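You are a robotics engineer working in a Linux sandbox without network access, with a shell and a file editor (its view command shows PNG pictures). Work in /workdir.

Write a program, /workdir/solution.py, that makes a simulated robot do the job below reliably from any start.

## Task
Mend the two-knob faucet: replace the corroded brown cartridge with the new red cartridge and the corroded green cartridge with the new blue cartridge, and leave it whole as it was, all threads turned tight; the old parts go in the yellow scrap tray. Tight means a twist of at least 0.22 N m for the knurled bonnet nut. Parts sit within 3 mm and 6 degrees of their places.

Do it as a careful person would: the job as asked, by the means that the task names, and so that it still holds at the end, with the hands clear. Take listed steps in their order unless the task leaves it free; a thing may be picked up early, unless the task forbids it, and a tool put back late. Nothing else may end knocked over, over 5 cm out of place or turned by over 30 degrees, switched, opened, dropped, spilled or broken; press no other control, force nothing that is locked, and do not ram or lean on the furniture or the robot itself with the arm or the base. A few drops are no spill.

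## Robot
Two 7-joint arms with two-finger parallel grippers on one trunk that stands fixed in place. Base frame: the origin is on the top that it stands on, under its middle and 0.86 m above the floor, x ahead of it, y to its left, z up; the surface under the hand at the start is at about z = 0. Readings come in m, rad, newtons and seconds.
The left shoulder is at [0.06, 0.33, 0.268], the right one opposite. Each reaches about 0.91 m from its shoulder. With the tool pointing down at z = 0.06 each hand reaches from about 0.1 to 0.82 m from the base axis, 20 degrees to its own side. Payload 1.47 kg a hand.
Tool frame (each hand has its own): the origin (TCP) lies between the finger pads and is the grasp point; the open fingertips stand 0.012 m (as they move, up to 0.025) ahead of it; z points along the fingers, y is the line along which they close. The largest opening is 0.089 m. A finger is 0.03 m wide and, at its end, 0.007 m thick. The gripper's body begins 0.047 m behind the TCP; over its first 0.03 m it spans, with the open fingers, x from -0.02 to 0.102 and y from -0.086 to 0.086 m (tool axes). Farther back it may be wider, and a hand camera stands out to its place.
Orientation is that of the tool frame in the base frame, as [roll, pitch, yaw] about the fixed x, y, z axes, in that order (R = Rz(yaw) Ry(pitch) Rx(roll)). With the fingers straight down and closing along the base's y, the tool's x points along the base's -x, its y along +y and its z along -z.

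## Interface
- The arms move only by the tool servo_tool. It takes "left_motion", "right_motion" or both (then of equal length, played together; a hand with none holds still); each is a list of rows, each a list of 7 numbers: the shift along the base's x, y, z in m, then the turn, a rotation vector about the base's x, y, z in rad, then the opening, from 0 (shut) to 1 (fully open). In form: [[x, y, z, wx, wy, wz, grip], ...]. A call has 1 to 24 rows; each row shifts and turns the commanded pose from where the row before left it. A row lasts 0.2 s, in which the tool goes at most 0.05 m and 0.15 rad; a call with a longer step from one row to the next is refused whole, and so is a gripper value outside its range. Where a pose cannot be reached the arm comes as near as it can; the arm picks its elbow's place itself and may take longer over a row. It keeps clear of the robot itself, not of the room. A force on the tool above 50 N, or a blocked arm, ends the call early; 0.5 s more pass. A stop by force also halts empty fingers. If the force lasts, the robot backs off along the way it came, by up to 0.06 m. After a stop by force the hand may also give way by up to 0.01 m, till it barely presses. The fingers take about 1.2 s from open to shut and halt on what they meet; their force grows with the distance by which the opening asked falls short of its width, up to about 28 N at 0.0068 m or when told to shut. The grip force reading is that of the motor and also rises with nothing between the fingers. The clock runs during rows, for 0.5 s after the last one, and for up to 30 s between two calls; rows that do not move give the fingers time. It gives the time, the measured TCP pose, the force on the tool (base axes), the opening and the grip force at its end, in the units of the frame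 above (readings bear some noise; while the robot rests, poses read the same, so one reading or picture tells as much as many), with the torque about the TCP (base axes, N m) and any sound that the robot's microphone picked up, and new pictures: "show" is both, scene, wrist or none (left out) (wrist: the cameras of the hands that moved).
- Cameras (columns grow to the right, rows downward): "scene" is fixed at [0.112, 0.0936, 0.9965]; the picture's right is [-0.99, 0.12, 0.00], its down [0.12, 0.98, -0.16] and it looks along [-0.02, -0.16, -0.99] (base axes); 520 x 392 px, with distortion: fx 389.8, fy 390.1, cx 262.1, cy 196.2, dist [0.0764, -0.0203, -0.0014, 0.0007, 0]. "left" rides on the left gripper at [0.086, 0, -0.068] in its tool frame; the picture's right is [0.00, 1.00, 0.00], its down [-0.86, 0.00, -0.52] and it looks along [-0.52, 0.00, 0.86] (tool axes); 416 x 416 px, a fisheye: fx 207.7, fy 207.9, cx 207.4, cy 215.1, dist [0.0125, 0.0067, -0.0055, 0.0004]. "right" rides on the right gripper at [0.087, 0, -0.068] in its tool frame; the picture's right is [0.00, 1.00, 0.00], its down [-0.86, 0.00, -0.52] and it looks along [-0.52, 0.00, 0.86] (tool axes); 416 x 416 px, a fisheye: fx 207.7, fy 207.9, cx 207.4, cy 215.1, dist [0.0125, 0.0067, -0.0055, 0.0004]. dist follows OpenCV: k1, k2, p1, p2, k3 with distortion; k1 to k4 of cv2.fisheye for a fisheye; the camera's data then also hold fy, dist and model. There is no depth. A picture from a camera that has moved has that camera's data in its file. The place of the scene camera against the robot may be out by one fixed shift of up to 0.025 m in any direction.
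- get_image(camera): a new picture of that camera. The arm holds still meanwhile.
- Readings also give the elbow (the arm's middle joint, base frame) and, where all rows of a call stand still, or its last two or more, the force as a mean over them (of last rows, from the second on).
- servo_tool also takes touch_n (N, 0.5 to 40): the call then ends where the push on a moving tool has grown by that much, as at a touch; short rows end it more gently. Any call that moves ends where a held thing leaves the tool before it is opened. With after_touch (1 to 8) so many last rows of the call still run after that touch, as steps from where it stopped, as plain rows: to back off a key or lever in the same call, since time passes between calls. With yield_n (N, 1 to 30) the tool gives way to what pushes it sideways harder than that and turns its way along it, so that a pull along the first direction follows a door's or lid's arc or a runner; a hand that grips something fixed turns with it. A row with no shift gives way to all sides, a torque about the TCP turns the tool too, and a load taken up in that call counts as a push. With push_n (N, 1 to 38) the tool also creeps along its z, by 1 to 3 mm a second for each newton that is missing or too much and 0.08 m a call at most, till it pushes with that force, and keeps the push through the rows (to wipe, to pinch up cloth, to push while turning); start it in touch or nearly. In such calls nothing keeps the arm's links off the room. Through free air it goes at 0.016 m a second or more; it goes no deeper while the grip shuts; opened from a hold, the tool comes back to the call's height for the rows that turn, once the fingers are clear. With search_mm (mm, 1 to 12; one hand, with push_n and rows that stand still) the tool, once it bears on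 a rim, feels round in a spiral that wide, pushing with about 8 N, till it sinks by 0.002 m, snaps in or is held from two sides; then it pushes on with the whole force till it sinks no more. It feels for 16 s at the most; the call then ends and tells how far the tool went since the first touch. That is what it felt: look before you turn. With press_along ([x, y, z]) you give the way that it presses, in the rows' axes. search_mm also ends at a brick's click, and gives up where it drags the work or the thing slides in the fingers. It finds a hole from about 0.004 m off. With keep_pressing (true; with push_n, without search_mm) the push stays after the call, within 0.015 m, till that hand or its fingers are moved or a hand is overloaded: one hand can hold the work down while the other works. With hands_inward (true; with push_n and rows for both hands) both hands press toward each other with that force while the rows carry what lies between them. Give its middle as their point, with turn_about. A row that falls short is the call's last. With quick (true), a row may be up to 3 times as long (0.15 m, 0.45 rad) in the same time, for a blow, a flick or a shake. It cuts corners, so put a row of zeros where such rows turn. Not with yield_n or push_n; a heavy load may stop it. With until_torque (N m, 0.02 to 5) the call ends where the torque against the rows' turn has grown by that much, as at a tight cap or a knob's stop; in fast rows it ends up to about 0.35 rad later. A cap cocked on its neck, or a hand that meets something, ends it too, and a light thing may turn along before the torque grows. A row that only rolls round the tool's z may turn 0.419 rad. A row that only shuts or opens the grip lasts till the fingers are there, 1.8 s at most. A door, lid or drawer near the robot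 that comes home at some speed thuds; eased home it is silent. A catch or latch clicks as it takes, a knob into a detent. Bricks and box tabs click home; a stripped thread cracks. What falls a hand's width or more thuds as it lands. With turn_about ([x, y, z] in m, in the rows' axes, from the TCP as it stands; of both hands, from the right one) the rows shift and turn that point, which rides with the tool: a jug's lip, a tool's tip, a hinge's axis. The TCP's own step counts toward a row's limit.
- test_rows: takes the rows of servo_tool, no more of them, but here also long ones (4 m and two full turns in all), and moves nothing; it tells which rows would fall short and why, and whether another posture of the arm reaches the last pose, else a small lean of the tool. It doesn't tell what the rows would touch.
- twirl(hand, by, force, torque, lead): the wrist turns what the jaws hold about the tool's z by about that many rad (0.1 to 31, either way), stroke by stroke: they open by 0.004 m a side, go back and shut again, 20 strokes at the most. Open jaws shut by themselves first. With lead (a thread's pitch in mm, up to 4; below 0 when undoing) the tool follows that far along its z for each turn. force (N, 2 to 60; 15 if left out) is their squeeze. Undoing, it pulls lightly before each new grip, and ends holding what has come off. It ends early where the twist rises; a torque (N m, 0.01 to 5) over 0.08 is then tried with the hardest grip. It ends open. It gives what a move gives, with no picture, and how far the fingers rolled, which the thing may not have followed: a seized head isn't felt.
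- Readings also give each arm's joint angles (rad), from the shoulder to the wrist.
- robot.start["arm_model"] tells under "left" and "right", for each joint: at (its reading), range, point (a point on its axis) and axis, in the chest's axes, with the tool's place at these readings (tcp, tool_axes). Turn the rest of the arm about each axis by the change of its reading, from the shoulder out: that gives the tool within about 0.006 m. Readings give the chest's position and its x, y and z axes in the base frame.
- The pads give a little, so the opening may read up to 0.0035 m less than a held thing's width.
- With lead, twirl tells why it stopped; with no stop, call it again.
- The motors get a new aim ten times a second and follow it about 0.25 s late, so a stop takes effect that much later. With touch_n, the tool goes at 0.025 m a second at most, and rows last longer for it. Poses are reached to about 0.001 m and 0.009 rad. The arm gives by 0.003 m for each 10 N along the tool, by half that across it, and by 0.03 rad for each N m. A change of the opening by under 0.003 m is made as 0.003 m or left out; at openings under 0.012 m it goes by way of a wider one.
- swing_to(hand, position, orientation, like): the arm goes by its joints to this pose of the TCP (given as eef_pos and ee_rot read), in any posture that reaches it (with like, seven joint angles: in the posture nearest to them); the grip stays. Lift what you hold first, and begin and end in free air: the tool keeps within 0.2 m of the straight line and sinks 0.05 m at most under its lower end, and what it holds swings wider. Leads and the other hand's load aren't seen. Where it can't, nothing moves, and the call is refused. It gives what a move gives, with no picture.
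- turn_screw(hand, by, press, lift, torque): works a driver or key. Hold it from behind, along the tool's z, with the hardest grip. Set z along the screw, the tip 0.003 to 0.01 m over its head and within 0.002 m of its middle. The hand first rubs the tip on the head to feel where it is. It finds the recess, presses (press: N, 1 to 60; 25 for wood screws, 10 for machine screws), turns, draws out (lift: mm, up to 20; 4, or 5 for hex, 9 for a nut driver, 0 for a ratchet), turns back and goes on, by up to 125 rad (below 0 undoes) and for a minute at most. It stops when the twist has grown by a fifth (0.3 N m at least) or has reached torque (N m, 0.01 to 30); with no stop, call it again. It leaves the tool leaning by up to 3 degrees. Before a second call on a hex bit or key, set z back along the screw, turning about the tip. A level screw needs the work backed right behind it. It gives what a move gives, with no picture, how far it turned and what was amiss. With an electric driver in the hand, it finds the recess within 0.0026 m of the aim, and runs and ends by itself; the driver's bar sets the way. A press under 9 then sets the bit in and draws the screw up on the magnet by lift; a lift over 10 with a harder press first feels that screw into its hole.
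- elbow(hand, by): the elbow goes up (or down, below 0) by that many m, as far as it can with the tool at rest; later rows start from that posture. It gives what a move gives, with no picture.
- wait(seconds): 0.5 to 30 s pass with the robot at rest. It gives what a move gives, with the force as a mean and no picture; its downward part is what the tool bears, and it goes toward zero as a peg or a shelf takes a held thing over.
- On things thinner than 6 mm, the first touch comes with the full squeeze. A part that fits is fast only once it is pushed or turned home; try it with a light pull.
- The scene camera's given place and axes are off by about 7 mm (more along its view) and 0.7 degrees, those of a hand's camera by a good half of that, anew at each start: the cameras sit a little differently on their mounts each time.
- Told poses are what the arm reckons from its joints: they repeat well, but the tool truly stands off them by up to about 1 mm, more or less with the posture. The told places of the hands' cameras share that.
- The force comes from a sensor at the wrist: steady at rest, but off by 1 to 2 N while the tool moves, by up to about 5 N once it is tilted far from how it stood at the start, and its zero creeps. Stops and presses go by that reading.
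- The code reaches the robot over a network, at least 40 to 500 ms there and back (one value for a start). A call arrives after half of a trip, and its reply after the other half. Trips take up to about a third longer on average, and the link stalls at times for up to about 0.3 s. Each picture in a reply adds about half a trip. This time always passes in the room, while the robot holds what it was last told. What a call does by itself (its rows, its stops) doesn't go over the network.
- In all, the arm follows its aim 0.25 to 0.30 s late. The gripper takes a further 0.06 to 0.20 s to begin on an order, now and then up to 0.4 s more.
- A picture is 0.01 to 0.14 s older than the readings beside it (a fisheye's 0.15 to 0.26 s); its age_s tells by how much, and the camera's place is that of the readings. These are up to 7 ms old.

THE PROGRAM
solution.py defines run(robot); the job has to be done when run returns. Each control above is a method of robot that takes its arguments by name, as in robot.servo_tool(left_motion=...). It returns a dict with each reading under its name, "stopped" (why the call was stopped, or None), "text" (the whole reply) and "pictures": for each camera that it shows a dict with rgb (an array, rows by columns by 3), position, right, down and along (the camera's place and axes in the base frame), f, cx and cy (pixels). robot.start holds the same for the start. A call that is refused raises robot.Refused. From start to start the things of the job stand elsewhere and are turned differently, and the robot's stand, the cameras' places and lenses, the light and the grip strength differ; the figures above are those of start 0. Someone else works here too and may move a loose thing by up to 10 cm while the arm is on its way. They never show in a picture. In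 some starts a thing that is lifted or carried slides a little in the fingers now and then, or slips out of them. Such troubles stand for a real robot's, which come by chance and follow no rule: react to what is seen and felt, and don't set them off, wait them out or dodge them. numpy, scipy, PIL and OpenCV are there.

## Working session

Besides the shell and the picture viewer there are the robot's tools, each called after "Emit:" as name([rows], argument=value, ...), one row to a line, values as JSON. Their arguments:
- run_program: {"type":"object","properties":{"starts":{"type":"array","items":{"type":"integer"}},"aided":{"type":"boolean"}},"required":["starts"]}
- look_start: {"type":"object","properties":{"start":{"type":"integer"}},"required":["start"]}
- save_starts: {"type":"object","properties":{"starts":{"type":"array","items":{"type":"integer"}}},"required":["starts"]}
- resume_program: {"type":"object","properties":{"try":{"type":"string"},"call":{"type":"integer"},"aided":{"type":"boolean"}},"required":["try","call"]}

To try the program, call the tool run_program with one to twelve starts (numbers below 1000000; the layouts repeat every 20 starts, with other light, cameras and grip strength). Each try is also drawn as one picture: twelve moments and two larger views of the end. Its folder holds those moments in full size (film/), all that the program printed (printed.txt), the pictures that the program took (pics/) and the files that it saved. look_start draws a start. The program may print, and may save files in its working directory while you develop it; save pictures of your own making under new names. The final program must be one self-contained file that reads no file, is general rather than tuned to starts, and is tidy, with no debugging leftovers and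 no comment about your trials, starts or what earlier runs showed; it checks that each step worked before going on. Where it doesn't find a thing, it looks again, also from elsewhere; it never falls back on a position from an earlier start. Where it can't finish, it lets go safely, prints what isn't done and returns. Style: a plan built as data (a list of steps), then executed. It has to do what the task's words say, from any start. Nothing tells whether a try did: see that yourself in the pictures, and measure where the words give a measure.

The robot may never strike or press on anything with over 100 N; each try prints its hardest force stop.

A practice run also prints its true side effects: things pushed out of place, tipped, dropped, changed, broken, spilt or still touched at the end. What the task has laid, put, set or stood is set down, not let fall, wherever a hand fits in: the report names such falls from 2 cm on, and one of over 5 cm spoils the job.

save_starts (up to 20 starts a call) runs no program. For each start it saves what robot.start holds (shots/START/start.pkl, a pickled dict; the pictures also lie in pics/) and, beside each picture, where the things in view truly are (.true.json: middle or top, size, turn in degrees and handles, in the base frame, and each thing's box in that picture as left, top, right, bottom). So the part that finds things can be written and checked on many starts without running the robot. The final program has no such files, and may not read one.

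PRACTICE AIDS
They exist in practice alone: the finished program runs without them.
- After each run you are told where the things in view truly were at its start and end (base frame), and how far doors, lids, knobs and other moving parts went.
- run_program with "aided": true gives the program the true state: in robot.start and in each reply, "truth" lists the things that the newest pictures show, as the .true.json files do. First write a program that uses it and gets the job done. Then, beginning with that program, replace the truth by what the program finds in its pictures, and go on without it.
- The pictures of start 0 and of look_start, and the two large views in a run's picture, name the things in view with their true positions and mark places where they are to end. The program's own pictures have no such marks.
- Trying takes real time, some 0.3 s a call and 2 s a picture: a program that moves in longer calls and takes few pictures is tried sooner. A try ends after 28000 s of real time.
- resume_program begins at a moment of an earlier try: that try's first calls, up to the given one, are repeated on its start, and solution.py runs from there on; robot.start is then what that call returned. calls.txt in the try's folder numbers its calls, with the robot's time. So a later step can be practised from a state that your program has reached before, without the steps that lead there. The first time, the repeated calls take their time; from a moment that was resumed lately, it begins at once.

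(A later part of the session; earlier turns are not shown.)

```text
truly, at the start (base frame, m): new red cartridge middle [0.243, -0.296, 0.01], turned 8.0 degrees; new blue cartridge middle [0.22, -0.14, 0.042], turned -144.0 degrees; chrome spout cover middle [0.251, 0.02, 0.096], turned -90.0 degrees; red faucet knob middle [0.285, 0.071, 0.106], turned -90.0 degrees; blue faucet knob middle [0.285, -0.031, 0.106], turned -90.0 degrees; scrap top [0.161, 0.01, 0.016], turned 6.0 degrees; brush washer key middle [0.41, -0.12, 0.038], slid to -0.0 (shut 0.0, open 0.003); brush washer middle [0.463, -0.14, 0.073], turned -90.0 degrees; toothbrush dock plug middle [0.676, -0.24, 0.192], turned -90.0 degrees; water flosser plug middle [0.676, -0.3, 0.192], turned -90.0 degrees; rechargeable battery middle [0.486, 0.004, 0.058], turned 0.0 degrees; shaker cradle middle [0.455, 0.048, 0.049], turned to -0.0 degrees (shut 0.0, open 8.0); toothbrush dock middle [0.54, -0.3, 0.021], turned -90.0 degrees; shaker start key middle [0.41, 0.065, 0.035], slid to -0.0 (shut 0.0, open 0.003); toothbrush dock cord middle [0.647, -0.259, 0.06]; faucet body middle [0.285, 0.02, 0.045], turned -90.0 degrees
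truly, at the end (base frame, m): chrome spout cover middle [0.253, 0.021, 0.096], turned -91.0 degrees; red faucet knob middle [0.287, 0.071, 0.106], turned -89.0 degrees; blue faucet knob middle [0.286, -0.031, 0.106], turned -93.0 degrees; corroded brown cartridge middle [0.189, 0.0, 0.046], turned -119.0 degrees; corroded green cartridge middle [0.137, 0.019, 0.046], turned -1.0 degrees; scrap top [0.163, 0.01, 0.016], turned 5.0 degrees; flosser wand middle [0.421, -0.49, 0.126], turned -90.0 degrees; beaker middle [0.21, -0.47, 0.043], turned 0.0 degrees; gel nail swatch middle [0.222, 0.48, 0.004], turned 0.0 degrees; nail lamp timer key middle [0.448, 0.438, 0.086], slid to -0.0 (shut 0.0, open 0.003); wax pot middle [0.5, 0.624, 0.089], turned -90.0 degrees; gel nail swatch middle [0.222, 0.42, 0.004], turned 0.0 degrees; flosser switch middle [0.442, -0.435, 0.038], turned to -0.0 degrees (shut 0.0, open 50.0); wax warmer middle [0.497, 0.64, 0.057], turned -90.0 degrees; gel nail swatch middle [0.222, 0.36, 0.004], turned 0.0 degrees; nail lamp middle [0.433, 0.41, 0.042], turned -90.0 degrees
truly, parts that move: brush washer key slides from 0 (shut) to 3 (open) mm: -0 at the start, -0 to -0 on the way, -0 at the end; shaker cradle turns from 0 (shut) to 8 (open) degrees: -0 at the start, -0 to -0 on the way, -0 at the end; shaker start key slides from 0 (shut) to 3 (open) mm: -0 at the start, -0 to -0 on the way, -0 at the end; flosser switch turns from 0 (shut) to 50 (open) degrees: -0 at the start, -0 to -0 on the way, -0 at the end; charger switch turns from 0 (shut) to 50 (open) degrees: -0 at the start, -0 to -0 on the way, -0 at the end; nail lamp timer key slides from 0 (shut) to 3 (open) mm: -0 at the start, -0 to -0 on the way, -0 at the end; wax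 warmer lid turns from 0 (shut) to 105 (open) degrees: -0 at the start, -0 to -0 on the way, -0 at the end; wax warmer dial turns from 0 (shut) to 200 (open) degrees: 0 at the start, 0 to 0 on the way, 0 at the end
The faucet is mended.

start 67: the program ran to its end; ended at 1826 s after 1056 calls; force stops 0; side effects: none; picture: runs/040_start67/film.png
truly, at the start (base frame, m): new red cartridge middle [0.1, -0.076, 0.01], turned 86.0 degrees; new blue cartridge middle [0.372, -0.193, 0.026], turned 107.0 degrees; chrome spout cover middle [0.251, -0.08, 0.096], turned -90.0 degrees; red faucet knob middle [0.285, -0.029, 0.106], turned -90.0 degrees; blue faucet knob middle [0.285, -0.131, 0.106], turned -90.0 degrees; scrap top [0.295, 0.128, 0.016], turned -90.0 degrees; brush washer key middle [0.41, -0.22, 0.038], slid to -0.0 (shut 0.0, open 0.003); faucet body middle [0.285, -0.08, 0.045], turned -90.0 degrees; shaker start key middle [0.41, -0.035, 0.035], slid to -0.0 (shut 0.0, open 0.003); shaker cradle middle [0.455, -0.052, 0.049], turned to -0.0 degrees (shut 0.0, open 8.0); brush washer middle [0.463, -0.24, 0.073], turned -90.0 degrees; toothbrush dock plug middle [0.676, -0.34, 0.192], turned -90.0 degrees; yellow scrap tray middle [0.295, 0.128, 0.023], turned -90.0 degrees; water flosser plug middle [0.676, -0.4, 0.192], turned -90.0 degrees; rechargeable battery middle [0.486, -0.096, 0.058], turned 0.0 degrees; faucet repair board middle [0.245, -0.08, 0.02], turned -90.0 degrees
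truly, at the end (base frame, m): chrome spout cover middle [0.253, -0.079, 0.096], turned -90.0 degrees; red faucet knob middle [0.286, -0.028, 0.106], turned -89.0 degrees; blue faucet knob middle [0.287, -0.13, 0.106], turned -90.0 degrees; corroded brown cartridge middle [0.31, 0.101, 0.046], turned -89.0 degrees; corroded green cartridge middle [0.284, 0.156, 0.046], turned -89.0 degrees; scrap top [0.297, 0.129, 0.016], turned -90.0 degrees; filling jug middle [0.257, 0.579, 0.063], turned 100.0 degrees; beaker middle [0.21, -0.57, 0.043], turned 0.0 degrees; flosser wand middle [0.421, -0.59, 0.126], turned -90.0 degrees; flosser switch middle [0.442, -0.535, 0.038], turned to -0.0 degrees (shut 0.0, open 50.0); wax pot middle [0.5, 0.524, 0.089], turned -90.0 degrees; water flosser middle [0.501, -0.56, 0.088], turned -90.0 degrees; gel nail swatch middle [0.222, 0.38, 0.004], turned 0.0 degrees; wax warmer middle [0.497, 0.54, 0.057], turned -90.0 degrees; nail lamp timer key middle [0.448, 0.338, 0.086], slid to -0.0 (shut 0.0, open 0.003); gel nail swatch middle [0.222, 0.32, 0.004], turned 0.0 degrees
truly, parts that move: brush washer key slides from 0 (shut) to 3 (open) mm: -0 at the start, -0 to -0 on the way, -0 at the end; shaker start key slides from 0 (shut) to 3 (open) mm: -0 at the start, -0 to -0 on the way, -0 at the end; shaker cradle turns from 0 (shut) to 8 (open) degrees: -0 at the start, -0 to -0 on the way, -0 at the end; flosser switch turns from 0 (shut) to 50 (open) degrees: -0 at the start, -0 to -0 on the way, -0 at the end; nail lamp timer key slides from 0 (shut) to 3 (open) mm: -0 at the start, -0 to -0 on the way, -0 at the end; charger switch turns from 0 (shut) to 50 (open) degrees: -0 at the start, -0 to -0 on the way, -0 at the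 end; wax warmer lid turns from 0 (shut) to 105 (open) degrees: -0 at the start, -0 to -0 on the way, -0 at the end; wax warmer dial turns from 0 (shut) to 200 (open) degrees: 0 at the start, 0 to 0 on the way, 0 at the end
The faucet is mended.

start 69: the program ran to its end; ended at 604 s after 351 calls; force stops 0; side effects: none; picture: runs/040_start69/film.png
truly, at the start (base frame, m): new red cartridge middle [0.21, 0.012, 0.042], turned 24.0 degrees; new blue cartridge middle [0.155, -0.059, 0.01], turned -94.0 degrees; chrome spout cover middle [0.301, 0.02, 0.096], turned -90.0 degrees; red faucet knob middle [0.335, 0.071, 0.106], turned -90.0 degrees; blue faucet knob middle [0.335, -0.031, 0.106], turned -90.0 degrees; scrap top [0.345, 0.228, 0.016], turned -90.0 degrees; yellow scrap tray middle [0.345, 0.228, 0.023], turned -90.0 degrees; shaker start key middle [0.46, 0.065, 0.035], slid to -0.0 (shut 0.0, open 0.003); battery charger middle [0.543, 0.2, 0.024], turned -90.0 degrees; nail lamp timer key middle [0.498, 0.438, 0.086], slid to -0.0 (shut 0.0, open 0.003); shaker cradle middle [0.505, 0.048, 0.049], turned to -0.0 degrees (shut 0.0, open 8.0); faucet body middle [0.335, 0.02, 0.045], turned -90.0 degrees; nail lamp middle [0.483, 0.41, 0.042], turned -90.0 degrees; brush washer key middle [0.46, -0.12, 0.038], slid to -0.0 (shut 0.0, open 0.003); polish shaker middle [0.498, 0.04, 0.03], turned -90.0 degrees; rechargeable battery middle [0.536, 0.004, 0.058], turned 0.0 degrees
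truly, at the end (base frame, m): new red cartridge middle [0.21, 0.012, 0.042], turned 24.0 degrees; new blue cartridge middle [0.232, -0.06, 0.042], turned 138.0 degrees; chrome spout cover middle [0.301, 0.02, 0.096], turned -90.0 degrees; red faucet knob middle [0.335, 0.071, 0.106], turned -90.0 degrees; blue faucet knob middle [0.335, -0.031, 0.106], turned -90.0 degrees; scrap top [0.345, 0.228, 0.016], turned -90.0 degrees; filling jug middle [0.307, 0.679, 0.063], turned 100.0 degrees; beaker middle [0.26, -0.47, 0.043], turned 0.0 degrees; gel nail swatch middle [0.272, 0.48, 0.004], turned 0.0 degrees; flosser wand middle [0.471, -0.49, 0.126], turned -90.0 degrees; gel nail swatch middle [0.272, 0.42, 0.004], turned 0.0 degrees; wax warmer dial middle [0.458, 0.64, 0.034], turned to 0.0 degrees (shut 0.0, open 200.0); nail lamp timer key middle [0.498, 0.438, 0.086], slid to -0.0 (shut 0.0, open 0.003); wax warmer lid middle [0.55, 0.64, 0.12], turned to -0.0 degrees (shut 0.0, open 105.0); gel nail swatch middle [0.272, 0.36, 0.004], turned 0.0 degrees; wax pot middle [0.55, 0.624, 0.089], turned -90.0 degrees
truly, parts that move: shaker start key slides from 0 (shut) to 3 (open) mm: -0 at the start, -0 to -0 on the way, -0 at the end; nail lamp timer key slides from 0 (shut) to 3 (open) mm: -0 at the start, -0 to -0 on the way, -0 at the end; shaker cradle turns from 0 (shut) to 8 (open) degrees: -0 at the start, -0 to -0 on the way, -0 at the end; brush washer key slides from 0 (shut) to 3 (open) mm: -0 at the start, -0 to -0 on the way, -0 at the end; flosser switch turns from 0 (shut) to 50 (open) degrees: -0 at the start, -0 to -0 on the way, -0 at the end; charger switch turns from 0 (shut) to 50 (open) degrees: -0 at the start, -0 to -0 on the way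, -0 at the end; wax warmer dial turns from 0 (shut) to 200 (open) degrees: 0 at the start, 0 to 0 on the way, 0 at the end; wax warmer lid turns from 0 (shut) to 105 (open) degrees: -0 at the start, -0 to -0 on the way, -0 at the end
take_off blue knob: no hand finds a way to the blue knob
take_off blue knob: no hand finds a way to the blue knob
take_off blue knob: no hand finds a way to the blue knob
take_off blue knob: no hand finds a way to the blue knob
take_off blue knob: no hand finds a way to the blue knob
take_off blue knob: no hand finds a way to the blue knob
take_off blue knob: no hand finds a way to the blue knob
Not done: take_off blue knob; take_off red knob; take_off cover; take_off red nut; scrap brown cartridge; insert red cartridge; screw_on red nut; take_off blue nut; scrap green cartridge; insert blue cartridge; screw_on blue nut; fit_cover cover; fit_knob red knob; fit_knob blue knob; sight_faucet; withdraw

start 72: the program ran to its end; ended at 1348 s after 993 calls; force stops 2, the hardest at 72 N; side effects: none; picture: runs/040_start72/film.png
truly, at the start (base frame, m): new red cartridge middle [0.152, -0.081, 0.01], turned 89.0 degrees; new blue cartridge middle [0.268, -0.113, 0.042], turned 142.0 degrees; chrome spout cover middle [0.301, 0.02, 0.096], turned -90.0 degrees; red faucet knob middle [0.335, 0.071, 0.106], turned -90.0 degrees; blue faucet knob middle [0.335, -0.031, 0.106], turned -90.0 degrees; scrap top [0.345, 0.228, 0.016], turned -90.0 degrees; brush washer key middle [0.46, -0.12, 0.038], slid to -0.0 (shut 0.0, open 0.003); brush washer middle [0.513, -0.14, 0.073], turned -90.0 degrees; yellow scrap tray middle [0.345, 0.228, 0.023], turned -90.0 degrees; charger switch middle [0.515, 0.24,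 0.027], turned to -0.0 degrees (shut 0.0, open 50.0); rechargeable battery middle [0.536, 0.004, 0.058], turned 0.0 degrees; nail lamp timer key middle [0.498, 0.438, 0.086], slid to -0.0 (shut 0.0, open 0.003); toothbrush dock plug middle [0.726, -0.24, 0.192], turned -90.0 degrees; faucet body middle [0.335, 0.02, 0.045], turned -90.0 degrees; shaker cradle middle [0.505, 0.048, 0.049], turned to -0.0 degrees (shut 0.0, open 8.0); shaker start key middle [0.46, 0.065, 0.035], slid to -0.0 (shut 0.0, open 0.003)
truly, at the end (base frame, m): new blue cartridge middle [0.335, -0.03, 0.082], turned 142.0 degrees; chrome spout cover middle [0.302, 0.02, 0.096], turned -90.0 degrees; red faucet knob middle [0.335, 0.072, 0.106], turned -91.0 degrees; blue faucet knob middle [0.335, -0.03, 0.106], turned -92.0 degrees; corroded brown cartridge middle [0.357, 0.2, 0.046], turned -60.0 degrees; corroded green cartridge middle [0.357, 0.254, 0.046], turned -60.0 degrees; scrap top [0.346, 0.228, 0.016], turned -90.0 degrees; beaker middle [0.26, -0.47, 0.043], turned 0.0 degrees; flosser wand middle [0.471, -0.49, 0.126], turned -90.0 degrees; gel nail swatch middle [0.272, 0.42, 0.004], turned 0.0 degrees; nail lamp timer key middle [0.498, 0.438, 0.086], slid to -0.0 (shut 0.0, open 0.003); gel nail swatch middle [0.272, 0.36, 0.004], turned 0.0 degrees; wax pot middle [0.55, 0.624, 0.089], turned -90.0 degrees; flosser switch middle [0.492, -0.435, 0.038], turned to -0.0 degrees (shut 0.0, open 50.0); wax warmer middle [0.547, 0.64, 0.057], turned -90.0 degrees; nail lamp middle [0.483, 0.41, 0.042], turned -90.0 degrees
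truly, parts that move: brush washer key slides from 0 (shut) to 3 (open) mm: -0 at the start, -0 to -0 on the way, -0 at the end; charger switch turns from 0 (shut) to 50 (open) degrees: -0 at the start, -0 to -0 on the way, -0 at the end; nail lamp timer key slides from 0 (shut) to 3 (open) mm: -0 at the start, -0 to -0 on the way, -0 at the end; shaker cradle turns from 0 (shut) to 8 (open) degrees: -0 at the start, -0 to -0 on the way, -0 at the end; shaker start key slides from 0 (shut) to 3 (open) mm: -0 at the start, -0 to -0 on the way, -0 at the end; flosser switch turns from 0 (shut) to 50 (open) degrees: -0 at the start, -0 to -0 on the way, -0 at the end; wax warmer dial turns from 0 (shut) to 200 (open) degrees: 0 at the start, 0 to 0 on the way, 0 at the end; wax warmer lid turns from 0 (shut) to 105 (open) degrees: -0 at the start, -0 to -0 on the way, -0 at the end
take_off blue knob: the right hand was stopped on its way
The faucet is mended.

start 76: the program ran to its end; ended at 2263 s after 1302 calls; force stops 0; side effects: none; picture: runs/040_start76/film.png
truly, at the start (base frame, m): new red cartridge middle [0.098, -0.141, 0.01], turned -91.0 degrees; new blue cartridge middle [0.247, -0.102, 0.042], turned -78.0 degrees; chrome spout cover middle [0.251, 0.07, 0.096], turned -90.0 degrees; red faucet knob middle [0.285, 0.121, 0.106], turned -90.0 degrees; blue faucet knob middle [0.285, 0.019, 0.106], turned -90.0 degrees; scrap top [0.295, 0.278, 0.016], turned -90.0 degrees; brush washer key middle [0.41, -0.07, 0.038], slid to -0.0 (shut 0.0, open 0.003); brush washer middle [0.463, -0.09, 0.073], turned -90.0 degrees; rechargeable battery middle [0.486, 0.054, 0.058], turned 0.0 degrees; battery charger plug middle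 [0.676, 0.27, 0.192], turned -90.0 degrees; toothbrush dock plug middle [0.676, -0.19, 0.192], turned -90.0 degrees; brush washer plug middle [0.676, 0.21, 0.192], turned -90.0 degrees; yellow scrap tray middle [0.295, 0.278, 0.023], turned -90.0 degrees; faucet body middle [0.285, 0.07, 0.045], turned -90.0 degrees; shaker cradle middle [0.455, 0.098, 0.049], turned to -0.0 degrees (shut 0.0, open 8.0); nail lamp timer key middle [0.448, 0.488, 0.086], slid to -0.0 (shut 0.0, open 0.003)
truly, at the end (base frame, m): new red cartridge middle [0.331, -0.336, 0.03], turned -166.0 degrees; new blue cartridge middle [0.219, -0.225, 0.055], turned -97.0 degrees; chrome spout cover middle [0.243, -0.329, 0.052], turned 158.0 degrees; knurled bonnet nut middle [0.328, -0.034, 0.121], turned 177.0 degrees; knurled bonnet nut middle [0.294, -0.129, 0.105], turned -110.0 degrees; red faucet knob middle [0.283, -0.226, 0.044], turned -139.0 degrees; blue faucet knob middle [0.257, -0.298, 0.032], turned -109.0 degrees; corroded brown cartridge middle [0.328, -0.035, 0.128], turned -110.0 degrees; corroded green cartridge middle [0.293, -0.13, 0.112], turned -108.0 degrees; scrap top [0.392, 0.111, 0.084], turned -111.0 degrees; filling jug middle [0.257, 0.729, 0.063], turned 100.0 degrees; nail lamp timer key middle [0.448, 0.488, 0.086], slid to -0.0 (shut 0.0, open 0.003); flosser wand middle [0.421, -0.44, 0.126], turned -90.0 degrees; gel nail swatch middle [0.222, 0.53, 0.004], turned 0.0 degrees; beaker middle [0.21, -0.42, 0.043], turned 0.0 degrees; gel nail swatch middle [0.222, 0.47, 0.004], turned 0.0 degrees
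truly, parts that move: brush washer key slides from 0 (shut) to 3 (open) mm: -0 at the start, -0 to -0 on the way, -0 at the end; shaker cradle turns from 0 (shut) to 8 (open) degrees: -0 at the start, -5.1 to -0 on the way, -5.1 at the end; nail lamp timer key slides from 0 (shut) to 3 (open) mm: -0 at the start, -0 to -0 on the way, -0 at the end; shaker start key slides from 0 (shut) to 3 (open) mm: -0 at the start, -0 to -0 on the way, -0 at the end; flosser switch turns from 0 (shut) to 50 (open) degrees: -0 at the start, -0 to -0 on the way, -0 at the end; charger switch turns from 0 (shut) to 50 (open) degrees: -0 at the start, -0 to -0 on the way, -0 at the end; wax warmer lid turns from 0 (shut) to 105 (open) degrees: -0 at the start, -0 to -0 on the way, -0 at the end; wax warmer dial turns from 0 (shut) to 200 (open) degrees: 0 at the start, 0 to 0 on the way, 0 at the end
take_off red nut: the left hand was stopped on its way
take_off red nut: the red nut is not found
take_off red nut: the red nut is not found
take_off red nut: the red nut is not found
take_off red nut: the red nut is not found
take_off red nut: the red nut is not found
take_off red nut: the red nut is not found
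Not done: take_off red nut; scrap brown cartridge; insert red cartridge; screw_on red nut; take_off blue nut; scrap green cartridge; insert blue cartridge; screw_on blue nut; fit_cover cover; fit_knob red knob; fit_knob blue knob; sight_faucet; withdraw

start 55: the program ran to its end; ended at 1548 s after 998 calls; force stops 0; side effects: none; picture: runs/040_start55/film.png
truly, at the start (base frame, m): new red cartridge middle [0.265, -0.215, 0.042], turned 146.0 degrees; new blue cartridge middle [0.227, -0.163, 0.042], turned 18.0 degrees; chrome spout cover middle [0.301, -0.03, 0.096], turned -90.0 degrees; red faucet knob middle [0.335, 0.021, 0.106], turned -90.0 degrees; blue faucet knob middle [0.335, -0.081, 0.106], turned -90.0 degrees; scrap top [0.345, 0.178, 0.016], turned -90.0 degrees; brush washer key middle [0.46, -0.17, 0.038], slid to -0.0 (shut 0.0, open 0.003); faucet body middle [0.335, -0.03, 0.045], turned -90.0 degrees; shaker start key middle [0.46, 0.015, 0.035], slid to -0.0 (shut 0.0, open 0.003); shaker cradle middle [0.505, -0.002, 0.049], turned to -0.0 degrees (shut 0.0, open 8.0); brush washer middle [0.513, -0.19, 0.073], turned -90.0 degrees; rechargeable battery middle [0.536, -0.046, 0.058], turned 0.0 degrees; faucet repair board middle [0.295, -0.03, 0.02], turned -90.0 degrees; yellow scrap tray middle [0.345, 0.178, 0.023], turned -90.0 degrees; brush washer plug middle [0.726, 0.11, 0.192], turned -90.0 degrees; charger switch middle [0.515, 0.19, 0.027], turned to -0.0 degrees (shut 0.0, open 50.0)
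truly, at the end (base frame, m): new red cartridge middle [0.337, 0.02, 0.082], turned 145.0 degrees; new blue cartridge middle [0.336, -0.082, 0.082], turned 17.0 degrees; chrome spout cover middle [0.302, -0.031, 0.096], turned -91.0 degrees; red faucet knob middle [0.337, 0.02, 0.106], turned -90.0 degrees; blue faucet knob middle [0.336, -0.082, 0.106], turned -93.0 degrees; corroded brown cartridge middle [0.358, 0.151, 0.046], turned -60.0 degrees; corroded green cartridge middle [0.358, 0.205, 0.046], turned -60.0 degrees; scrap top [0.346, 0.178, 0.016], turned -90.0 degrees; beaker middle [0.26, -0.52, 0.043], turned 0.0 degrees; flosser wand middle [0.471, -0.54, 0.126], turned -90.0 degrees; gel nail swatch middle [0.272, 0.43, 0.004], turned 0.0 degrees; wax warmer dial middle [0.458, 0.59, 0.034], turned to 0.0 degrees (shut 0.0, open 200.0); wax warmer lid middle [0.55, 0.59, 0.12], turned to -0.0 degrees (shut 0.0, open 105.0); gel nail swatch middle [0.272, 0.37, 0.004], turned 0.0 degrees; flosser switch middle [0.492, -0.485, 0.038], turned to -0.0 degrees (shut 0.0, open 50.0); wax pot middle [0.55, 0.574, 0.089], turned -90.0 degrees
truly, parts that move: brush washer key slides from 0 (shut) to 3 (open) mm: -0 at the start, -0 to -0 on the way, -0 at the end; shaker start key slides from 0 (shut) to 3 (open) mm: -0 at the start, -0 to -0 on the way, -0 at the end; shaker cradle turns from 0 (shut) to 8 (open) degrees: -0 at the start, -0 to -0 on the way, -0 at the end; charger switch turns from 0 (shut) to 50 (open) degrees: -0 at the start, -0 to -0 on the way, -0 at the end; flosser switch turns from 0 (shut) to 50 (open) degrees: -0 at the start, -0 to -0 on the way, -0 at the end; nail lamp timer key slides from 0 (shut) to 3 (open) mm: -0 at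 the start, -0 to -0 on the way, -0 at the end; wax warmer dial turns from 0 (shut) to 200 (open) degrees: 0 at the start, 0 to 0 on the way, 0 at the end; wax warmer lid turns from 0 (shut) to 105 (open) degrees: -0 at the start, -0 to -0 on the way, -0 at the end
screw_on blue nut: the jaws did not close on the blue nut
The faucet is mended.

start 70: the program ran to its end; ended at 1235 s after 908 calls; force stops 0; side effects: none; picture: runs/040_start70/film.png
truly, at the start (base frame, m): new red cartridge middle [0.185, 0.026, 0.03], turned -158.0 degrees; new blue cartridge middle [0.297, 0.001, 0.042], turned -91.0 degrees; chrome spout cover middle [0.301, 0.12, 0.096], turned -90.0 degrees; red faucet knob middle [0.335, 0.171, 0.106], turned -90.0 degrees; blue faucet knob middle [0.335, 0.069, 0.106], turned -90.0 degrees; scrap top [0.345, 0.328, 0.016], turned -90.0 degrees; rechargeable battery middle [0.536, 0.104, 0.058], turned 0.0 degrees; brush washer key middle [0.46, -0.02, 0.038], slid to -0.0 (shut 0.0, open 0.003); shaker cradle middle [0.505, 0.148, 0.049], turned to -0.0 degrees (shut 0.0, open 8.0); brush washer middle [0.513, -0.04, 0.073], turned -90.0 degrees; toothbrush dock plug middle [0.726, -0.14, 0.192], turned -90.0 degrees; faucet body middle [0.335, 0.12, 0.045], turned -90.0 degrees; shaker start key middle [0.46, 0.165, 0.035], slid to -0.0 (shut 0.0, open 0.003); polish shaker middle [0.498, 0.14, 0.03], turned -90.0 degrees; yellow scrap tray middle [0.345, 0.328, 0.023], turned -90.0 degrees; water flosser plug middle [0.726, -0.2, 0.192], turned -90.0 degrees
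truly, at the end (base frame, m): chrome spout cover middle [0.302, 0.118, 0.096], turned -90.0 degrees; red faucet knob middle [0.335, 0.17, 0.106], turned -91.0 degrees; blue faucet knob middle [0.335, 0.068, 0.106], turned -90.0 degrees; corroded brown cartridge middle [0.357, 0.298, 0.046], turned -111.0 degrees; corroded green cartridge middle [0.358, 0.354, 0.046], turned -60.0 degrees; scrap top [0.346, 0.327, 0.016], turned -90.0 degrees; gel nail swatch middle [0.272, 0.58, 0.004], turned 0.0 degrees; gel nail swatch middle [0.272, 0.52, 0.004], turned 0.0 degrees; gel nail swatch middle [0.272, 0.46, 0.004], turned 0.0 degrees; nail lamp timer key middle [0.498, 0.538, 0.086], slid to -0.0 (shut 0.0, open 0.003); beaker middle [0.26, -0.37, 0.043], turned 0.0 degrees; flosser wand middle [0.471, -0.39, 0.126], turned -90.0 degrees; nail lamp middle [0.483, 0.51, 0.042], turned -90.0 degrees; yellow scrap tray middle [0.346, 0.327, 0.023], turned -90.0 degrees; wax pot middle [0.55, 0.724, 0.089], turned -90.0 degrees; flosser switch middle [0.492, -0.335, 0.038], turned to -0.0 degrees (shut 0.0, open 50.0)
truly, parts that move: brush washer key slides from 0 (shut) to 3 (open) mm: -0 at the start, -0 to -0 on the way, -0 at the end; shaker cradle turns from 0 (shut) to 8 (open) degrees: -0 at the start, -0 to -0 on the way, -0 at the end; shaker start key slides from 0 (shut) to 3 (open) mm: -0 at the start, -0 to -0 on the way, -0 at the end; charger switch turns from 0 (shut) to 50 (open) degrees: -0 at the start, -0 to -0 on the way, -0 at the end; flosser switch turns from 0 (shut) to 50 (open) degrees: -0 at the start, -0 to -0 on the way, -0 at the end; nail lamp timer key slides from 0 (shut) to 3 (open) mm: -0 at the start, -0 to -0 on the way, -0 at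 the end; wax warmer dial turns from 0 (shut) to 200 (open) degrees: 0 at the start, 0 to 0 on the way, 0 at the end; wax warmer lid turns from 0 (shut) to 105 (open) degrees: -0 at the start, -0 to -0 on the way, -0 at the end
The faucet is mended.

start 78: the program ran to its end; ended at 1513 s after 958 calls; force stops 0; side effects: none; picture: runs/040_start78/film.png
truly, at the start (base frame, m): new red cartridge middle [0.132, -0.112, 0.03], turned 80.0 degrees; new blue cartridge middle [0.334, -0.144, 0.042], turned 7.0 degrees; chrome spout cover middle [0.251, -0.03, 0.096], turned -90.0 degrees; red faucet knob middle [0.285, 0.021, 0.106], turned -90.0 degrees; blue faucet knob middle [0.285, -0.081, 0.106], turned -90.0 degrees; scrap top [0.295, 0.178, 0.016], turned -90.0 degrees; brush washer key middle [0.41, -0.17, 0.038], slid to -0.0 (shut 0.0, open 0.003); brush washer middle [0.463, -0.19, 0.073], turned -90.0 degrees; battery charger plug middle [0.676, 0.17, 0.192], turned -90.0 degrees; brush washer plug middle [0.676, 0.11, 0.192], turned -90.0 degrees; charger switch middle [0.465, 0.19, 0.027], turned to -0.0 degrees (shut 0.0, open 50.0); battery charger middle [0.493, 0.15, 0.024], turned -90.0 degrees; toothbrush dock plug middle [0.676, -0.29, 0.192], turned -90.0 degrees; rechargeable battery middle [0.486, -0.046, 0.058], turned 0.0 degrees; shaker cradle middle [0.455, -0.002, 0.049], turned to -0.0 degrees (shut 0.0, open 8.0); shaker start key middle [0.41, 0.015, 0.035], slid to -0.0 (shut 0.0, open 0.003)
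truly, at the end (base frame, m): new red cartridge middle [0.132, -0.112, 0.03], turned 80.0 degrees; new blue cartridge middle [0.334, -0.144, 0.042], turned 7.0 degrees; chrome spout cover middle [0.193, 0.032, 0.053], turned 101.0 degrees; knurled bonnet nut middle [0.286, 0.021, 0.075], turned -90.0 degrees; knurled bonnet nut middle [0.286, -0.081, 0.075], turned -90.0 degrees; red faucet knob middle [0.184, 0.09, 0.028], turned -90.0 degrees; blue faucet knob middle [0.279, -0.22, 0.028], turned -90.0 degrees; corroded brown cartridge middle [0.286, 0.021, 0.082], turned -90.0 degrees; corroded green cartridge middle [0.286, -0.081, 0.082], turned -90.0 degrees; scrap top [0.296, 0.178, 0.016], turned -90.0 degrees; filling jug middle [0.257, 0.629, 0.063], turned 100.0 degrees; beaker middle [0.21, -0.52, 0.043], turned 0.0 degrees; flosser wand middle [0.421, -0.54, 0.126], turned -90.0 degrees; wax warmer lid middle [0.5, 0.59, 0.12], turned to -0.0 degrees (shut 0.0, open 105.0); wax warmer dial middle [0.408, 0.59, 0.034], turned to 0.0 degrees (shut 0.0, open 200.0); wax pot middle [0.5, 0.574, 0.089], turned -90.0 degrees
truly, parts that move: brush washer key slides from 0 (shut) to 3 (open) mm: -0 at the start, -0 to -0 on the way, -0 at the end; charger switch turns from 0 (shut) to 50 (open) degrees: -0 at the start, -0 to -0 on the way, -0 at the end; shaker cradle turns from 0 (shut) to 8 (open) degrees: -0 at the start, -0 to -0 on the way, -0 at the end; shaker start key slides from 0 (shut) to 3 (open) mm: -0 at the start, -0 to -0 on the way, -0 at the end; nail lamp timer key slides from 0 (shut) to 3 (open) mm: -0 at the start, -0 to -0 on the way, -0 at the end; flosser switch turns from 0 (shut) to 50 (open) degrees: -0 at the start, -0 to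 -0 on the way, -0 at the end; wax warmer lid turns from 0 (shut) to 105 (open) degrees: -0 at the start, -0 to -0 on the way, -0 at the end; wax warmer dial turns from 0 (shut) to 200 (open) degrees: 0 at the start, 0 to 0 on the way, 0 at the end
take_off cover: the cover slipped out of the fingers
take_off cover: the cover is not found
take_off cover: the cover is not found
take_off cover: the cover is not found
take_off cover: the cover is not found
take_off cover: the cover is not found
take_off cover: the cover is not found
Not done: take_off cover; take_off red nut; scrap brown cartridge; insert red cartridge; screw_on red nut; take_off blue nut; scrap green cartridge; insert blue cartridge; screw_on blue nut; fit_cover cover; fit_knob red knob; fit_knob blue knob; sight_faucet; withdraw

start 79: the program ran to its end; ended at 1438 s after 922 calls; force stops 0; side effects: none; picture: runs/040_start79/film.png
truly, at the start (base frame, m): new red cartridge middle [0.232, -0.183, 0.042], turned 150.0 degrees; new blue cartridge middle [0.356, -0.031, 0.03], turned -156.0 degrees; chrome spout cover middle [0.251, 0.02, 0.096], turned -90.0 degrees; red faucet knob middle [0.285, 0.071, 0.106], turned -90.0 degrees; blue faucet knob middle [0.285, -0.031, 0.106], turned -90.0 degrees; scrap top [0.295, 0.228, 0.016], turned -90.0 degrees; brush washer key middle [0.41, -0.12, 0.038], slid to -0.0 (shut 0.0, open 0.003); shaker cradle middle [0.455, 0.048, 0.049], turned to -0.0 degrees (shut 0.0, open 8.0); shaker start key middle [0.41, 0.065, 0.035], slid to -0.0 (shut 0.0, open 0.003); brush washer plug middle [0.676, 0.16, 0.192], turned -90.0 degrees; brush washer middle [0.463, -0.14, 0.073], turned -90.0 degrees; faucet body middle [0.285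, 0.02, 0.045], turned -90.0 degrees; rechargeable battery middle [0.486, 0.004, 0.058], turned 0.0 degrees; battery charger plug middle [0.676, 0.22, 0.192], turned -90.0 degrees; toothbrush dock plug middle [0.676, -0.24, 0.192], turned -90.0 degrees; charger switch middle [0.465, 0.24, 0.027], turned to -0.0 degrees (shut 0.0, open 50.0)
truly, at the end (base frame, m): chrome spout cover middle [0.253, 0.02, 0.096], turned -91.0 degrees; red faucet knob middle [0.286, 0.071, 0.106], turned -91.0 degrees; blue faucet knob middle [0.285, -0.031, 0.106], turned -89.0 degrees; corroded brown cartridge middle [0.307, 0.2, 0.046], turned -60.0 degrees; corroded green cartridge middle [0.308, 0.253, 0.046], turned -90.0 degrees; scrap top [0.296, 0.227, 0.016], turned -90.0 degrees; beaker middle [0.21, -0.47, 0.043], turned 0.0 degrees; flosser wand middle [0.421, -0.49, 0.126], turned -90.0 degrees; nail lamp timer key middle [0.448, 0.438, 0.086], slid to -0.0 (shut 0.0, open 0.003); wax pot middle [0.5, 0.624, 0.089], turned -90.0 degrees; gel nail swatch middle [0.222, 0.42, 0.004], turned 0.0 degrees; flosser switch middle [0.442, -0.435, 0.038], turned to -0.0 degrees (shut 0.0, open 50.0); wax warmer middle [0.497, 0.64, 0.057], turned -90.0 degrees; gel nail swatch middle [0.222, 0.36, 0.004], turned 0.0 degrees; nail lamp middle [0.433, 0.41, 0.042], turned -90.0 degrees; water flosser middle [0.501, -0.46, 0.088], turned -90.0 degrees
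truly, parts that move: brush washer key slides from 0 (shut) to 3 (open) mm: -0 at the start, -0 to -0 on the way, -0 at the end; shaker cradle turns from 0 (shut) to 8 (open) degrees: -0 at the start, -0 to -0 on the way, -0 at the end; shaker start key slides from 0 (shut) to 3 (open) mm: -0 at the start, -0 to -0 on the way, -0 at the end; charger switch turns from 0 (shut) to 50 (open) degrees: -0 at the start, -0 to -0 on the way, -0 at the end; flosser switch turns from 0 (shut) to 50 (open) degrees: -0 at the start, -0 to -0 on the way, -0 at the end; nail lamp timer key slides from 0 (shut) to 3 (open) mm: -0 at the start, -0 to -0 on the way, -0 at the end; wax warmer lid turns from 0 (shut) to 105 (open) degrees: -0 at the start, -0 to -0 on the way, -0 at the end; wax warmer dial turns from 0 (shut) to 200 (open) degrees: 0 at the start, 0 to 0 on the way, 0 at the end
The faucet is mended.
```

```bash
cd /workdir; for s in 60 61 72; do echo "--- $s"; W=330 dev/L 040_start$s | grep -n -B5 -A2 "passed its limit\|did not get through\|was stopped on" | cut -c1-330 | head -34; done
```

```text
--- 60
413-     #483 l t657 1 [0.2892 0.07 0.1505] j7 -2.30 F [-0.5, 0.0, -0.4] Tz 0.01 g 0.0 
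414-     #485 l t658 3 [0.2881 0.0698 0.1671] j7 -2.31 F [-0.1, 0.1, -0.3] Tz 0.01 g 0.0 
415-     #486 l t659 1 [0.2886 0.0685 0.1661] j7 -2.31 F [0.3, 0.0, -0.1] Tz 0.01 g 0.0 
416-     #487 l t660 1 [0.2873 0.0701 0.1651] j7 -2.32 F [-0.1, -0.3, -0.1] Tz 0.01 g 0.0 
417-     #488 l t662 1 {'touch_n': 3} [0.2879 0.0698 0.137] j7 -2.32 F [-0.4, -0.1, 1.4] Tz 0.01 g 0.0 TOUCH 
418:     #505 l SLIDE -0.02 35 [0.2879 0.0698 0.137] -> [0.2878 0.0708 0.137] g 0.0 137:5/2 137:10/2 137:14/3 137:20/5 137:22/2 137:27/3 137:30/2 137:1/1!(left hand): the force on the tool passed its limit at 50 N (the readings are from after the [] 137:6/3 137:10/2 137:13/3 137:18/2 137:22/3 137:28/4 137:31/4 137:35/4 137:1/1
419-     #506 l t678 1 [0.2884 0.0695 0.1759] j7 -2.31 F [-0.1, -0.3, -0.4] Tz 0.01 g 0.0 
420-  < press (0.0012, False)
--
656-    > pick blue cartridge 
657-      > take_up blue cartridge 
658-         #755 r t1015 16 [0.2602 -0.5714 0.3005] j7 -2.58 F [-0.3, 0.8, -0.3] Tz 0.03 g 0.0307 
659-         #756 l t1017 elbow 1 {'hand': 'left', 'by': 0.22069939406992828} [0.2591 0.5705 0.3007] j7 -2.45 F [0.3, -0.4, -0.8] Tz 0.01 g 0.0218 
660-         #758 l t1023 20 [0.1359 -0.1163 0.1558] j7 -0.39 F [0.4, -0.4, -0.8] Tz 0.02 g 0.0307 ['left hand out of reach, approached as far as the arm can: row 20 (row 20: the arm would meet the other arm; short by 0.026 m and 0.0 rad)']
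661:         TROUBLE the left hand did not get through
662:       TROUBLE the left hand did not get through
663:     TROUBLE the left hand did not get through
664:   TROUBLE the left hand did not get through
665-> back_off 
666-   #759 l t1024 2 [0.1364 -0.1158 0.1558] j7 -0.39 F [0.4, -0.6, -0.8] Tz 0.02 g 0.0307 ['left hand out of reach, approached as far as the arm can: row 1 (row 1: the arm would meet the other arm; short by 0.012 m and 0.0 rad)']
--- 61
184-         test: left hand FS: row 14, 15 (row 14: joint 5, 7 at its end (1 is at the shoulder); short by 0.054 m and 0.401 rad; another posture of the arm reaches the last pose)
185-         test: left hand FS: row 14, 15 (row 14: joint 5, 7 at its end (1 is at the shoulder); short by 0.037 m and 0.279 rad; another posture of the arm reaches the last pose)
186-         test: left hand FS: row 9, 10, 11, 12, 13, 14, 15, 16 (row 9: the arm would meet the other arm; short by 0.0 m and 0.506 rad; another posture of the arm reaches the last pose)
187-       noway left [0.26 0.57 0.3] wrist [0.26 0.57 0.55] x [0.9 0.5 0.]
188-       #215 r t307 24 [0.3456 -0.1222 0.172] j7 0.13 F [-35.8, -19.2, 15.7] Tz 1.88 g 0.0892 
189:       #216 r t308 13 [0.3432 -0.119 0.1751] j7 0.33 F [1.0, -3.4, 1.8] Tz -0.04 g 0.0888 the force on the tool passed its limit at 55 N (the readings are from after the stop) (hand on the other arm) 
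190-      > ranked blue cartridge 
191-      < ranked []
--- 72
172-    > hold_board left
173-       #199 l t278 1 [0.3522 -0.0395 0.1911] j7 -2.24 F [-0.6, -0.2, 0.0] Tz 0.02 g 0.0 
174-       #201 l t284 24 [0.3379 0.0317 0.1885] j7 0.37 F [-0.2, 0.2, 0.2] Tz 0.02 g 0.0 
175-       #202 l t287 13 [0.3313 0.0685 0.1881] j7 1.66 F [-0.1, 0.4, 0.3] Tz 0.02 g 0.0 
176-       #203 l t289 1 {'touch_n': 5} [0.3313 0.0688 0.1588] j7 1.60 F [0.3, 0.4, 0.7] Tz -0.01 g 0.0 
177:     #205 r t292 17 [0.2581 0.065 0.2031] j7 2.40 F [-0.1, 0.9, -0.3] Tz 0.03 g 0.0559 the force on the tool passed its limit at 71 N (the readings are from after the stop) (hand on the other arm) 
178:     TROUBLE the right hand was stopped on its way
179:   TROUBLE the right hand was stopped on its way
180-> back_off 
181-> locate tray
182:   #207 r t293 22 [0.2542 0.0196 0.2165] j7 2.00 F [0.0, -0.3, -0.8] Tz 0.0 g 0.0888 the force on the tool passed its limit at 72 N (the readings are from after the stop) (hand on the other arm) 
183-   #209 r t298 20 [0.2586 -0.5701 0.2974] j7 -1.21 F [0.0, -0.2, -0.2] Tz -0.01 g 0.0888 
184-   #211 l t304 24 [0.3497 0.1545 0.2505] j7 -0.92 F [-0.4, 0.1, -0.1] Tz 0.02 g 0.0888 
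```

```bash
cd /workdir && for s in 64 69; do echo "--- $s"; W=250 dev/L 040_start$s "'take_off', 'blue knob'" | head -42; done
```

```text
--- 64
===== ('take_off', 'blue knob') calls 309 t 345.2 real 06:02:22
> take_off blue knob
  > pull_off blue knob
    > sight_faucet 
       #311 r t349 15 [0.2596 -0.5704 0.3005] j7 -2.87 F [-0.1, 0.3, 0.0] Tz 0.0 g 0.0309 
         test: left hand FS: row 1 (row 1: BODY; short by 0.067 m and 0.0 rad; another posture of the arm reaches the last pose)
         test: left hand FS: row 1 (row 1: BODY; short by 0.066 m and 0.0 rad; another posture of the arm reaches the last pose)
         test: left hand FS: row 1 (row 1: BODY; short by 0.066 m and 0.0 rad; another posture of the arm reaches the last pose)
         test: left hand FS: row 1 (row 1: BODY; short by 0.066 m and 0.0 rad; another posture of the arm reaches the last pose)
       noway left [0.3553 0.0289 0.19 ] wrist [0.3553 0.0289 0.44 ] x [-1. 0. 0.]
         test: left hand FS: row 1, 2, 3, 4, 5, 6, 7, 8 (row 1: BODY; short by 0.067 m and 0.0 rad; another posture of the arm reaches the last pose)
         test: left hand FS: row 1, 2, 3, 4, 5, 6, 7, 8, 9 (row 1: BODY; short by 0.066 m and 0.0 rad; another posture of the arm reaches the last pose)
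         test: left hand FS: row 1 (row 1: BODY; short by 0.066 m and 0.0 rad; another posture of the arm reaches the last pose)
         test: left hand FS: row 1, 2, 3, 4, 5, 6, 7, 8, 9, 10, 11, 12 (row 1: BODY; short by 0.066 m and 0.0 rad; another posture of the arm reaches the last pose)
       noway left [0.26 0.57 0.3] wrist [0.26 0.57 0.55] x [-0.2 -1. 0.]
         test: left hand FS: row 1, 2, 3, 4, 5, 6, 7, 8 (row 1: BODY; short by 0.067 m and 0.0 rad; another posture of the arm reaches the last pose)
         test: left hand FS: row 1, 2, 3, 4, 5, 6, 7, 8, 9 (row 1: BODY; short by 0.066 m and 0.0 rad; another posture of the arm reaches the last pose)
         test: left hand FS: row 1 (row 1: BODY; short by 0.066 m and 0.0 rad; another posture of the arm reaches the last pose)
         test: left hand FS: row 1, 2, 3, 4, 5, 6, 7, 8, 9, 10, 11, 12, 13 (row 1: BODY; short by 0.066 m and 0.0 rad; another posture of the arm reaches the last pose)
       noway left [0.26 0.57 0.3] wrist [0.26 0.57 0.55] x [0.6 -0.8 0.]
         test: left hand FS: row 1, 2, 3, 4, 5, 6, 7, 8, 9, 10, 11 (row 1: BODY; short by 0.067 m and 0.0 rad; another posture of the arm reaches the last pose)
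         test: left hand FS: row 1, 2, 3, 4, 5, 6, 7, 8, 9, 10, 11, 12 (row 1: BODY; short by 0.066 m and 0.0 rad; another posture of the arm reaches the last pose)
         test: left hand FS: row 1 (row 1: BODY; short by 0.066 m and 0.0 rad; another posture of the arm reaches the last pose)
         test: left hand FS: row 1, 2, 3, 4, 5, 6, 7, 8, 9, 10, 11, 12, 13, 14, 15, 16, 17, 18 (row 1: BODY; short by 0.066 m and 0.0 rad; another posture of the arm reac
       noway left [0.26 0.57 0.3] wrist [0.26 0.57 0.55] x [0.9 0.5 0.]
       #329 r t355 18 [0.3558 0.0286 0.1897] j7 -2.73 F [0.5, -0.3, 0.4] Tz -0.01 g 0.0309 
       view 40 
         test: left hand FS: row 1, 2, 3, 4, 5, 6, 7, 8 (row 1: BODY; short by 0.067 m and 0.0 rad; another posture of the arm reaches the last pose)
         test: left hand FS: row 1, 2, 3, 4, 5, 6, 7, 8, 9 (row 1: BODY; short by 0.066 m and 0.0 rad; another posture of the arm reaches the last pose)
         test: left hand FS: row 1, 5 (row 1: BODY; short by 0.066 m and 0.0 rad; another posture of the arm reaches the last pose)
         test: left hand FS: row 1, 2, 3, 4, 5, 6, 7, 8, 9, 10, 11, 12 (row 1: BODY; short by 0.066 m and 0.0 rad; another posture of the arm reaches the last pose)
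       noway left [0.26 0.57 0.3] wrist [0.26 0.57 0.55] x [-0.2 -1. 0.]
         test: left hand FS: row 1, 2, 3, 4, 5, 6, 7, 8 (row 1: BODY; short by 0.067 m and 0.0 rad; another posture of the arm reaches the last pose)
         test: left hand FS: row 1, 2, 3, 4, 5, 6, 7, 8, 9 (row 1: BODY; short by 0.066 m and 0.0 rad; another posture of the arm reaches the last pose)
         test: left hand FS: row 1, 6 (row 1: BODY; short by 0.066 m and 0.0 rad; another posture of the arm reaches the last pose)
         test: left hand FS: row 1, 2, 3, 4, 5, 6, 7, 8, 9, 10, 11, 12, 13 (row 1: BODY; short by 0.066 m and 0.0 rad; another posture of the arm reaches the last pose)
       noway left [0.26 0.57 0.3] wrist [0.26 0.57 0.55] x [0.6 -0.8 0.]
         test: left hand FS: row 1, 2, 3, 4, 5, 6, 7, 8, 9, 10, 11 (row 1: BODY; short by 0.067 m and 0.0 rad; another posture of the arm reaches the last pose)
         test: left hand FS: row 1, 2, 3, 4, 5, 6, 7, 8, 9, 10, 11, 12 (row 1: BODY; short by 0.066 m and 0.0 rad; another posture of the arm reaches the last pose)
         test: left hand FS: row 1, 10 (row 1: BODY; short by 0.066 m and 0.0 rad; another posture of the arm reaches the last pose)
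         test: left hand FS: row 1, 2, 3, 4, 5, 6, 7, 8, 9, 10, 11, 12, 13, 14, 15, 16, 17, 18 (row 1: BODY; short by 0.066 m and 0.0 rad; another posture of the arm reac
       noway left [0.26 0.57 0.3] wrist [0.26 0.57 0.55] x [0.9 0.5 0.]
--- 69
===== ('take_off', 'blue knob') calls 200 t 343.9 real 06:01:56
> take_off blue knob
  > pull_off blue knob
    > sight_faucet 
         test: right hand FS: row 3, 4, 5, 6, 7, 8 (row 3: joint 2, 7 at its end (1 is at the shoulder); short by 0.02 m and 0.035 rad; another posture of the arm reaches the last pose)
         test: right hand FS: row 3, 4, 5, 6, 7, 8, 9 (row 3: joint 2, 7 at its end (1 is at the shoulder); short by 0.011 m and 0.017 rad; another posture of the arm reaches the last pose)
         test: right hand FS: row 8, 9, 10, 11, 12 (row 8: joint 6, 7 at its end (1 is at the shoulder); short by 0.047 m and 0.0 rad; another posture of the arm reaches the last pose)
         test: right hand FS: row 2, 3, 4, 5, 6, 7, 8, 9, 10, 11, 12 (row 2: joint 2, 7 at its end (1 is at the shoulder); short by 0.009 m and 0.0 rad; another posture of the arm reaches the last pose
       noway right [0.26 -0.57 0.3] wrist [0.26 -0.57 0.55] x [-0.2 1. 0.]
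         test: right hand FS: row 5, 6, 7, 8 (row 5: joint 6, 7 at its end (1 is at the shoulder); short by 0.06 m and 0.122 rad; another posture of the arm reaches the last pose)
         test: right hand FS: row 5, 6, 7, 8, 9 (row 5: joint 6, 7 at its end (1 is at the shoulder); short by 0.022 m and 0.035 rad; another posture of the arm reaches the last pose)
         test: right hand FS: row 11, 12, 13 (row 11: joint 6, 7 at its end (1 is at the shoulder); short by 0.06 m and 0.0 rad; another posture of the arm reaches the last pose)
         test: right hand FS: row 2, 3, 4, 5, 6, 7, 8, 9, 10, 11, 12, 13 (row 2: joint 2, 7 at its end (1 is at the shoulder); short by 0.009 m and 0.0 rad; another posture of the arm reaches the last 
       noway right [0.26 -0.57 0.3] wrist [0.26 -0.57 0.55] x [0.6 0.8 0.]
       #210 r t354 21 [0.2596 -0.5704 0.2993] j7 -2.55 F [0.3, -0.4, 0.8] Tz 0.01 g 0.0307 
       #211 l t355 elbow 1 {'hand': 'left', 'by': 0.256235842103884} [0.2592 0.5707 0.2997] j7 -2.12 F [-0.5, -0.1, 0.2] Tz 0.0 g 0.0317 ['left hand out of reach, approached as far as the arm can: row 1']
       #213 l t360 15 [0.3541 0.0799 0.1896] j7 -2.27 F [-0.3, 0.1, 0.4] Tz 0.0 g 0.0317 
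       view 36 
       #217 l t364 5 [0.3537 -0.0399 0.1899] j7 -2.28 F [-0.2, -0.1, 0.2] Tz 0.0 g 0.0317 
       view 37 
    < sight_faucet [0.3356 0.0181 0. ] yaw 0.001 ERR [0.6 -1.9] ty -90.0
    > hold_board left
       #220 l t368 1 [0.3537 -0.04 0.1898] j7 -2.29 F [-0.3, -0.2, 0.0] Tz 0.0 g 0.0 
       #222 l t374 24 [0.3425 0.0268 0.1876] j7 0.51 F [-0.3, -0.8, 0.5] Tz 0.0 g 0.0 
       #223 l t377 14 [0.3361 0.0651 0.1864] j7 1.99 F [-0.2, -1.4, 0.4] Tz 0.01 g 0.0 
       #224 l t379 1 {'touch_n': 5} [0.3362 0.0655 0.1563] j7 1.92 F [-0.4, -1.5, 0.5] Tz 0.02 g 0.0 
     #225 r t381 elbow 1 {'hand': 'right', 'by': 0.06462295397442785} [0.2599 -0.5702 0.2991] j7 -2.94 F [0.1, -0.6, 1.2] Tz 0.01 g 0.0307 
       test: right hand FS: row 11, 12, 13, 14, 15, 16 (row 11: joint 5, 7 at its end (1 is at the shoulder); short by 0.018 m and 0.244 rad; another posture of the arm reaches the last pose)
       test: right hand FS: row 11, 12, 13, 14, 15, 16, 17 (row 11: joint 5, 7 at its end (1 is at the shoulder); short by 0.008 m and 0.105 rad; another posture of the arm reaches the last pose)
       test: right hand FS: row 14, 15, 16, 17, 18, 19, 20 (row 14: joint 5, 7 at its end (1 is at the shoulder); short by 0.001 m and 0.332 rad; another posture of the arm reaches the last pose)
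       test: right hand FS: row 13, 14, 15, 16, 17, 18, 19, 20 (row 13: joint 1, 7 at its end (1 is at the shoulder); short by 0.001 m and 0.314 rad; another posture of the arm reaches the last pose)
     noway right [0.3357 -0.0329 0.163] wrist [0.3357 -0.0329 0.413] x [0. -1. 0.]
     TROUBLE no hand finds a way to the blue knob
   TROUBLE no hand finds a way to the blue knob
> back_off 
   #230 l t384 2 [0.3366 0.0642 0.1799] j7 1.99 F [-0.3, -1.4, 0.7] Tz 0.01 g 0.0 
> take_off blue knob
  > pull_off blue knob
    > sight_faucet 
       #232 l t391 24 [0.3479 0.0728 0.1873] j7 -0.47 F [-0.4, -0.1, 0.5] Tz 0.0 g 0.0889 
       #233 l t395 14 [0.3549 0.0781 0.191] j7 -1.90 F [-0.3, 0.1, 0.6] Tz 0.0 g 0.0889 
       view 38 
```

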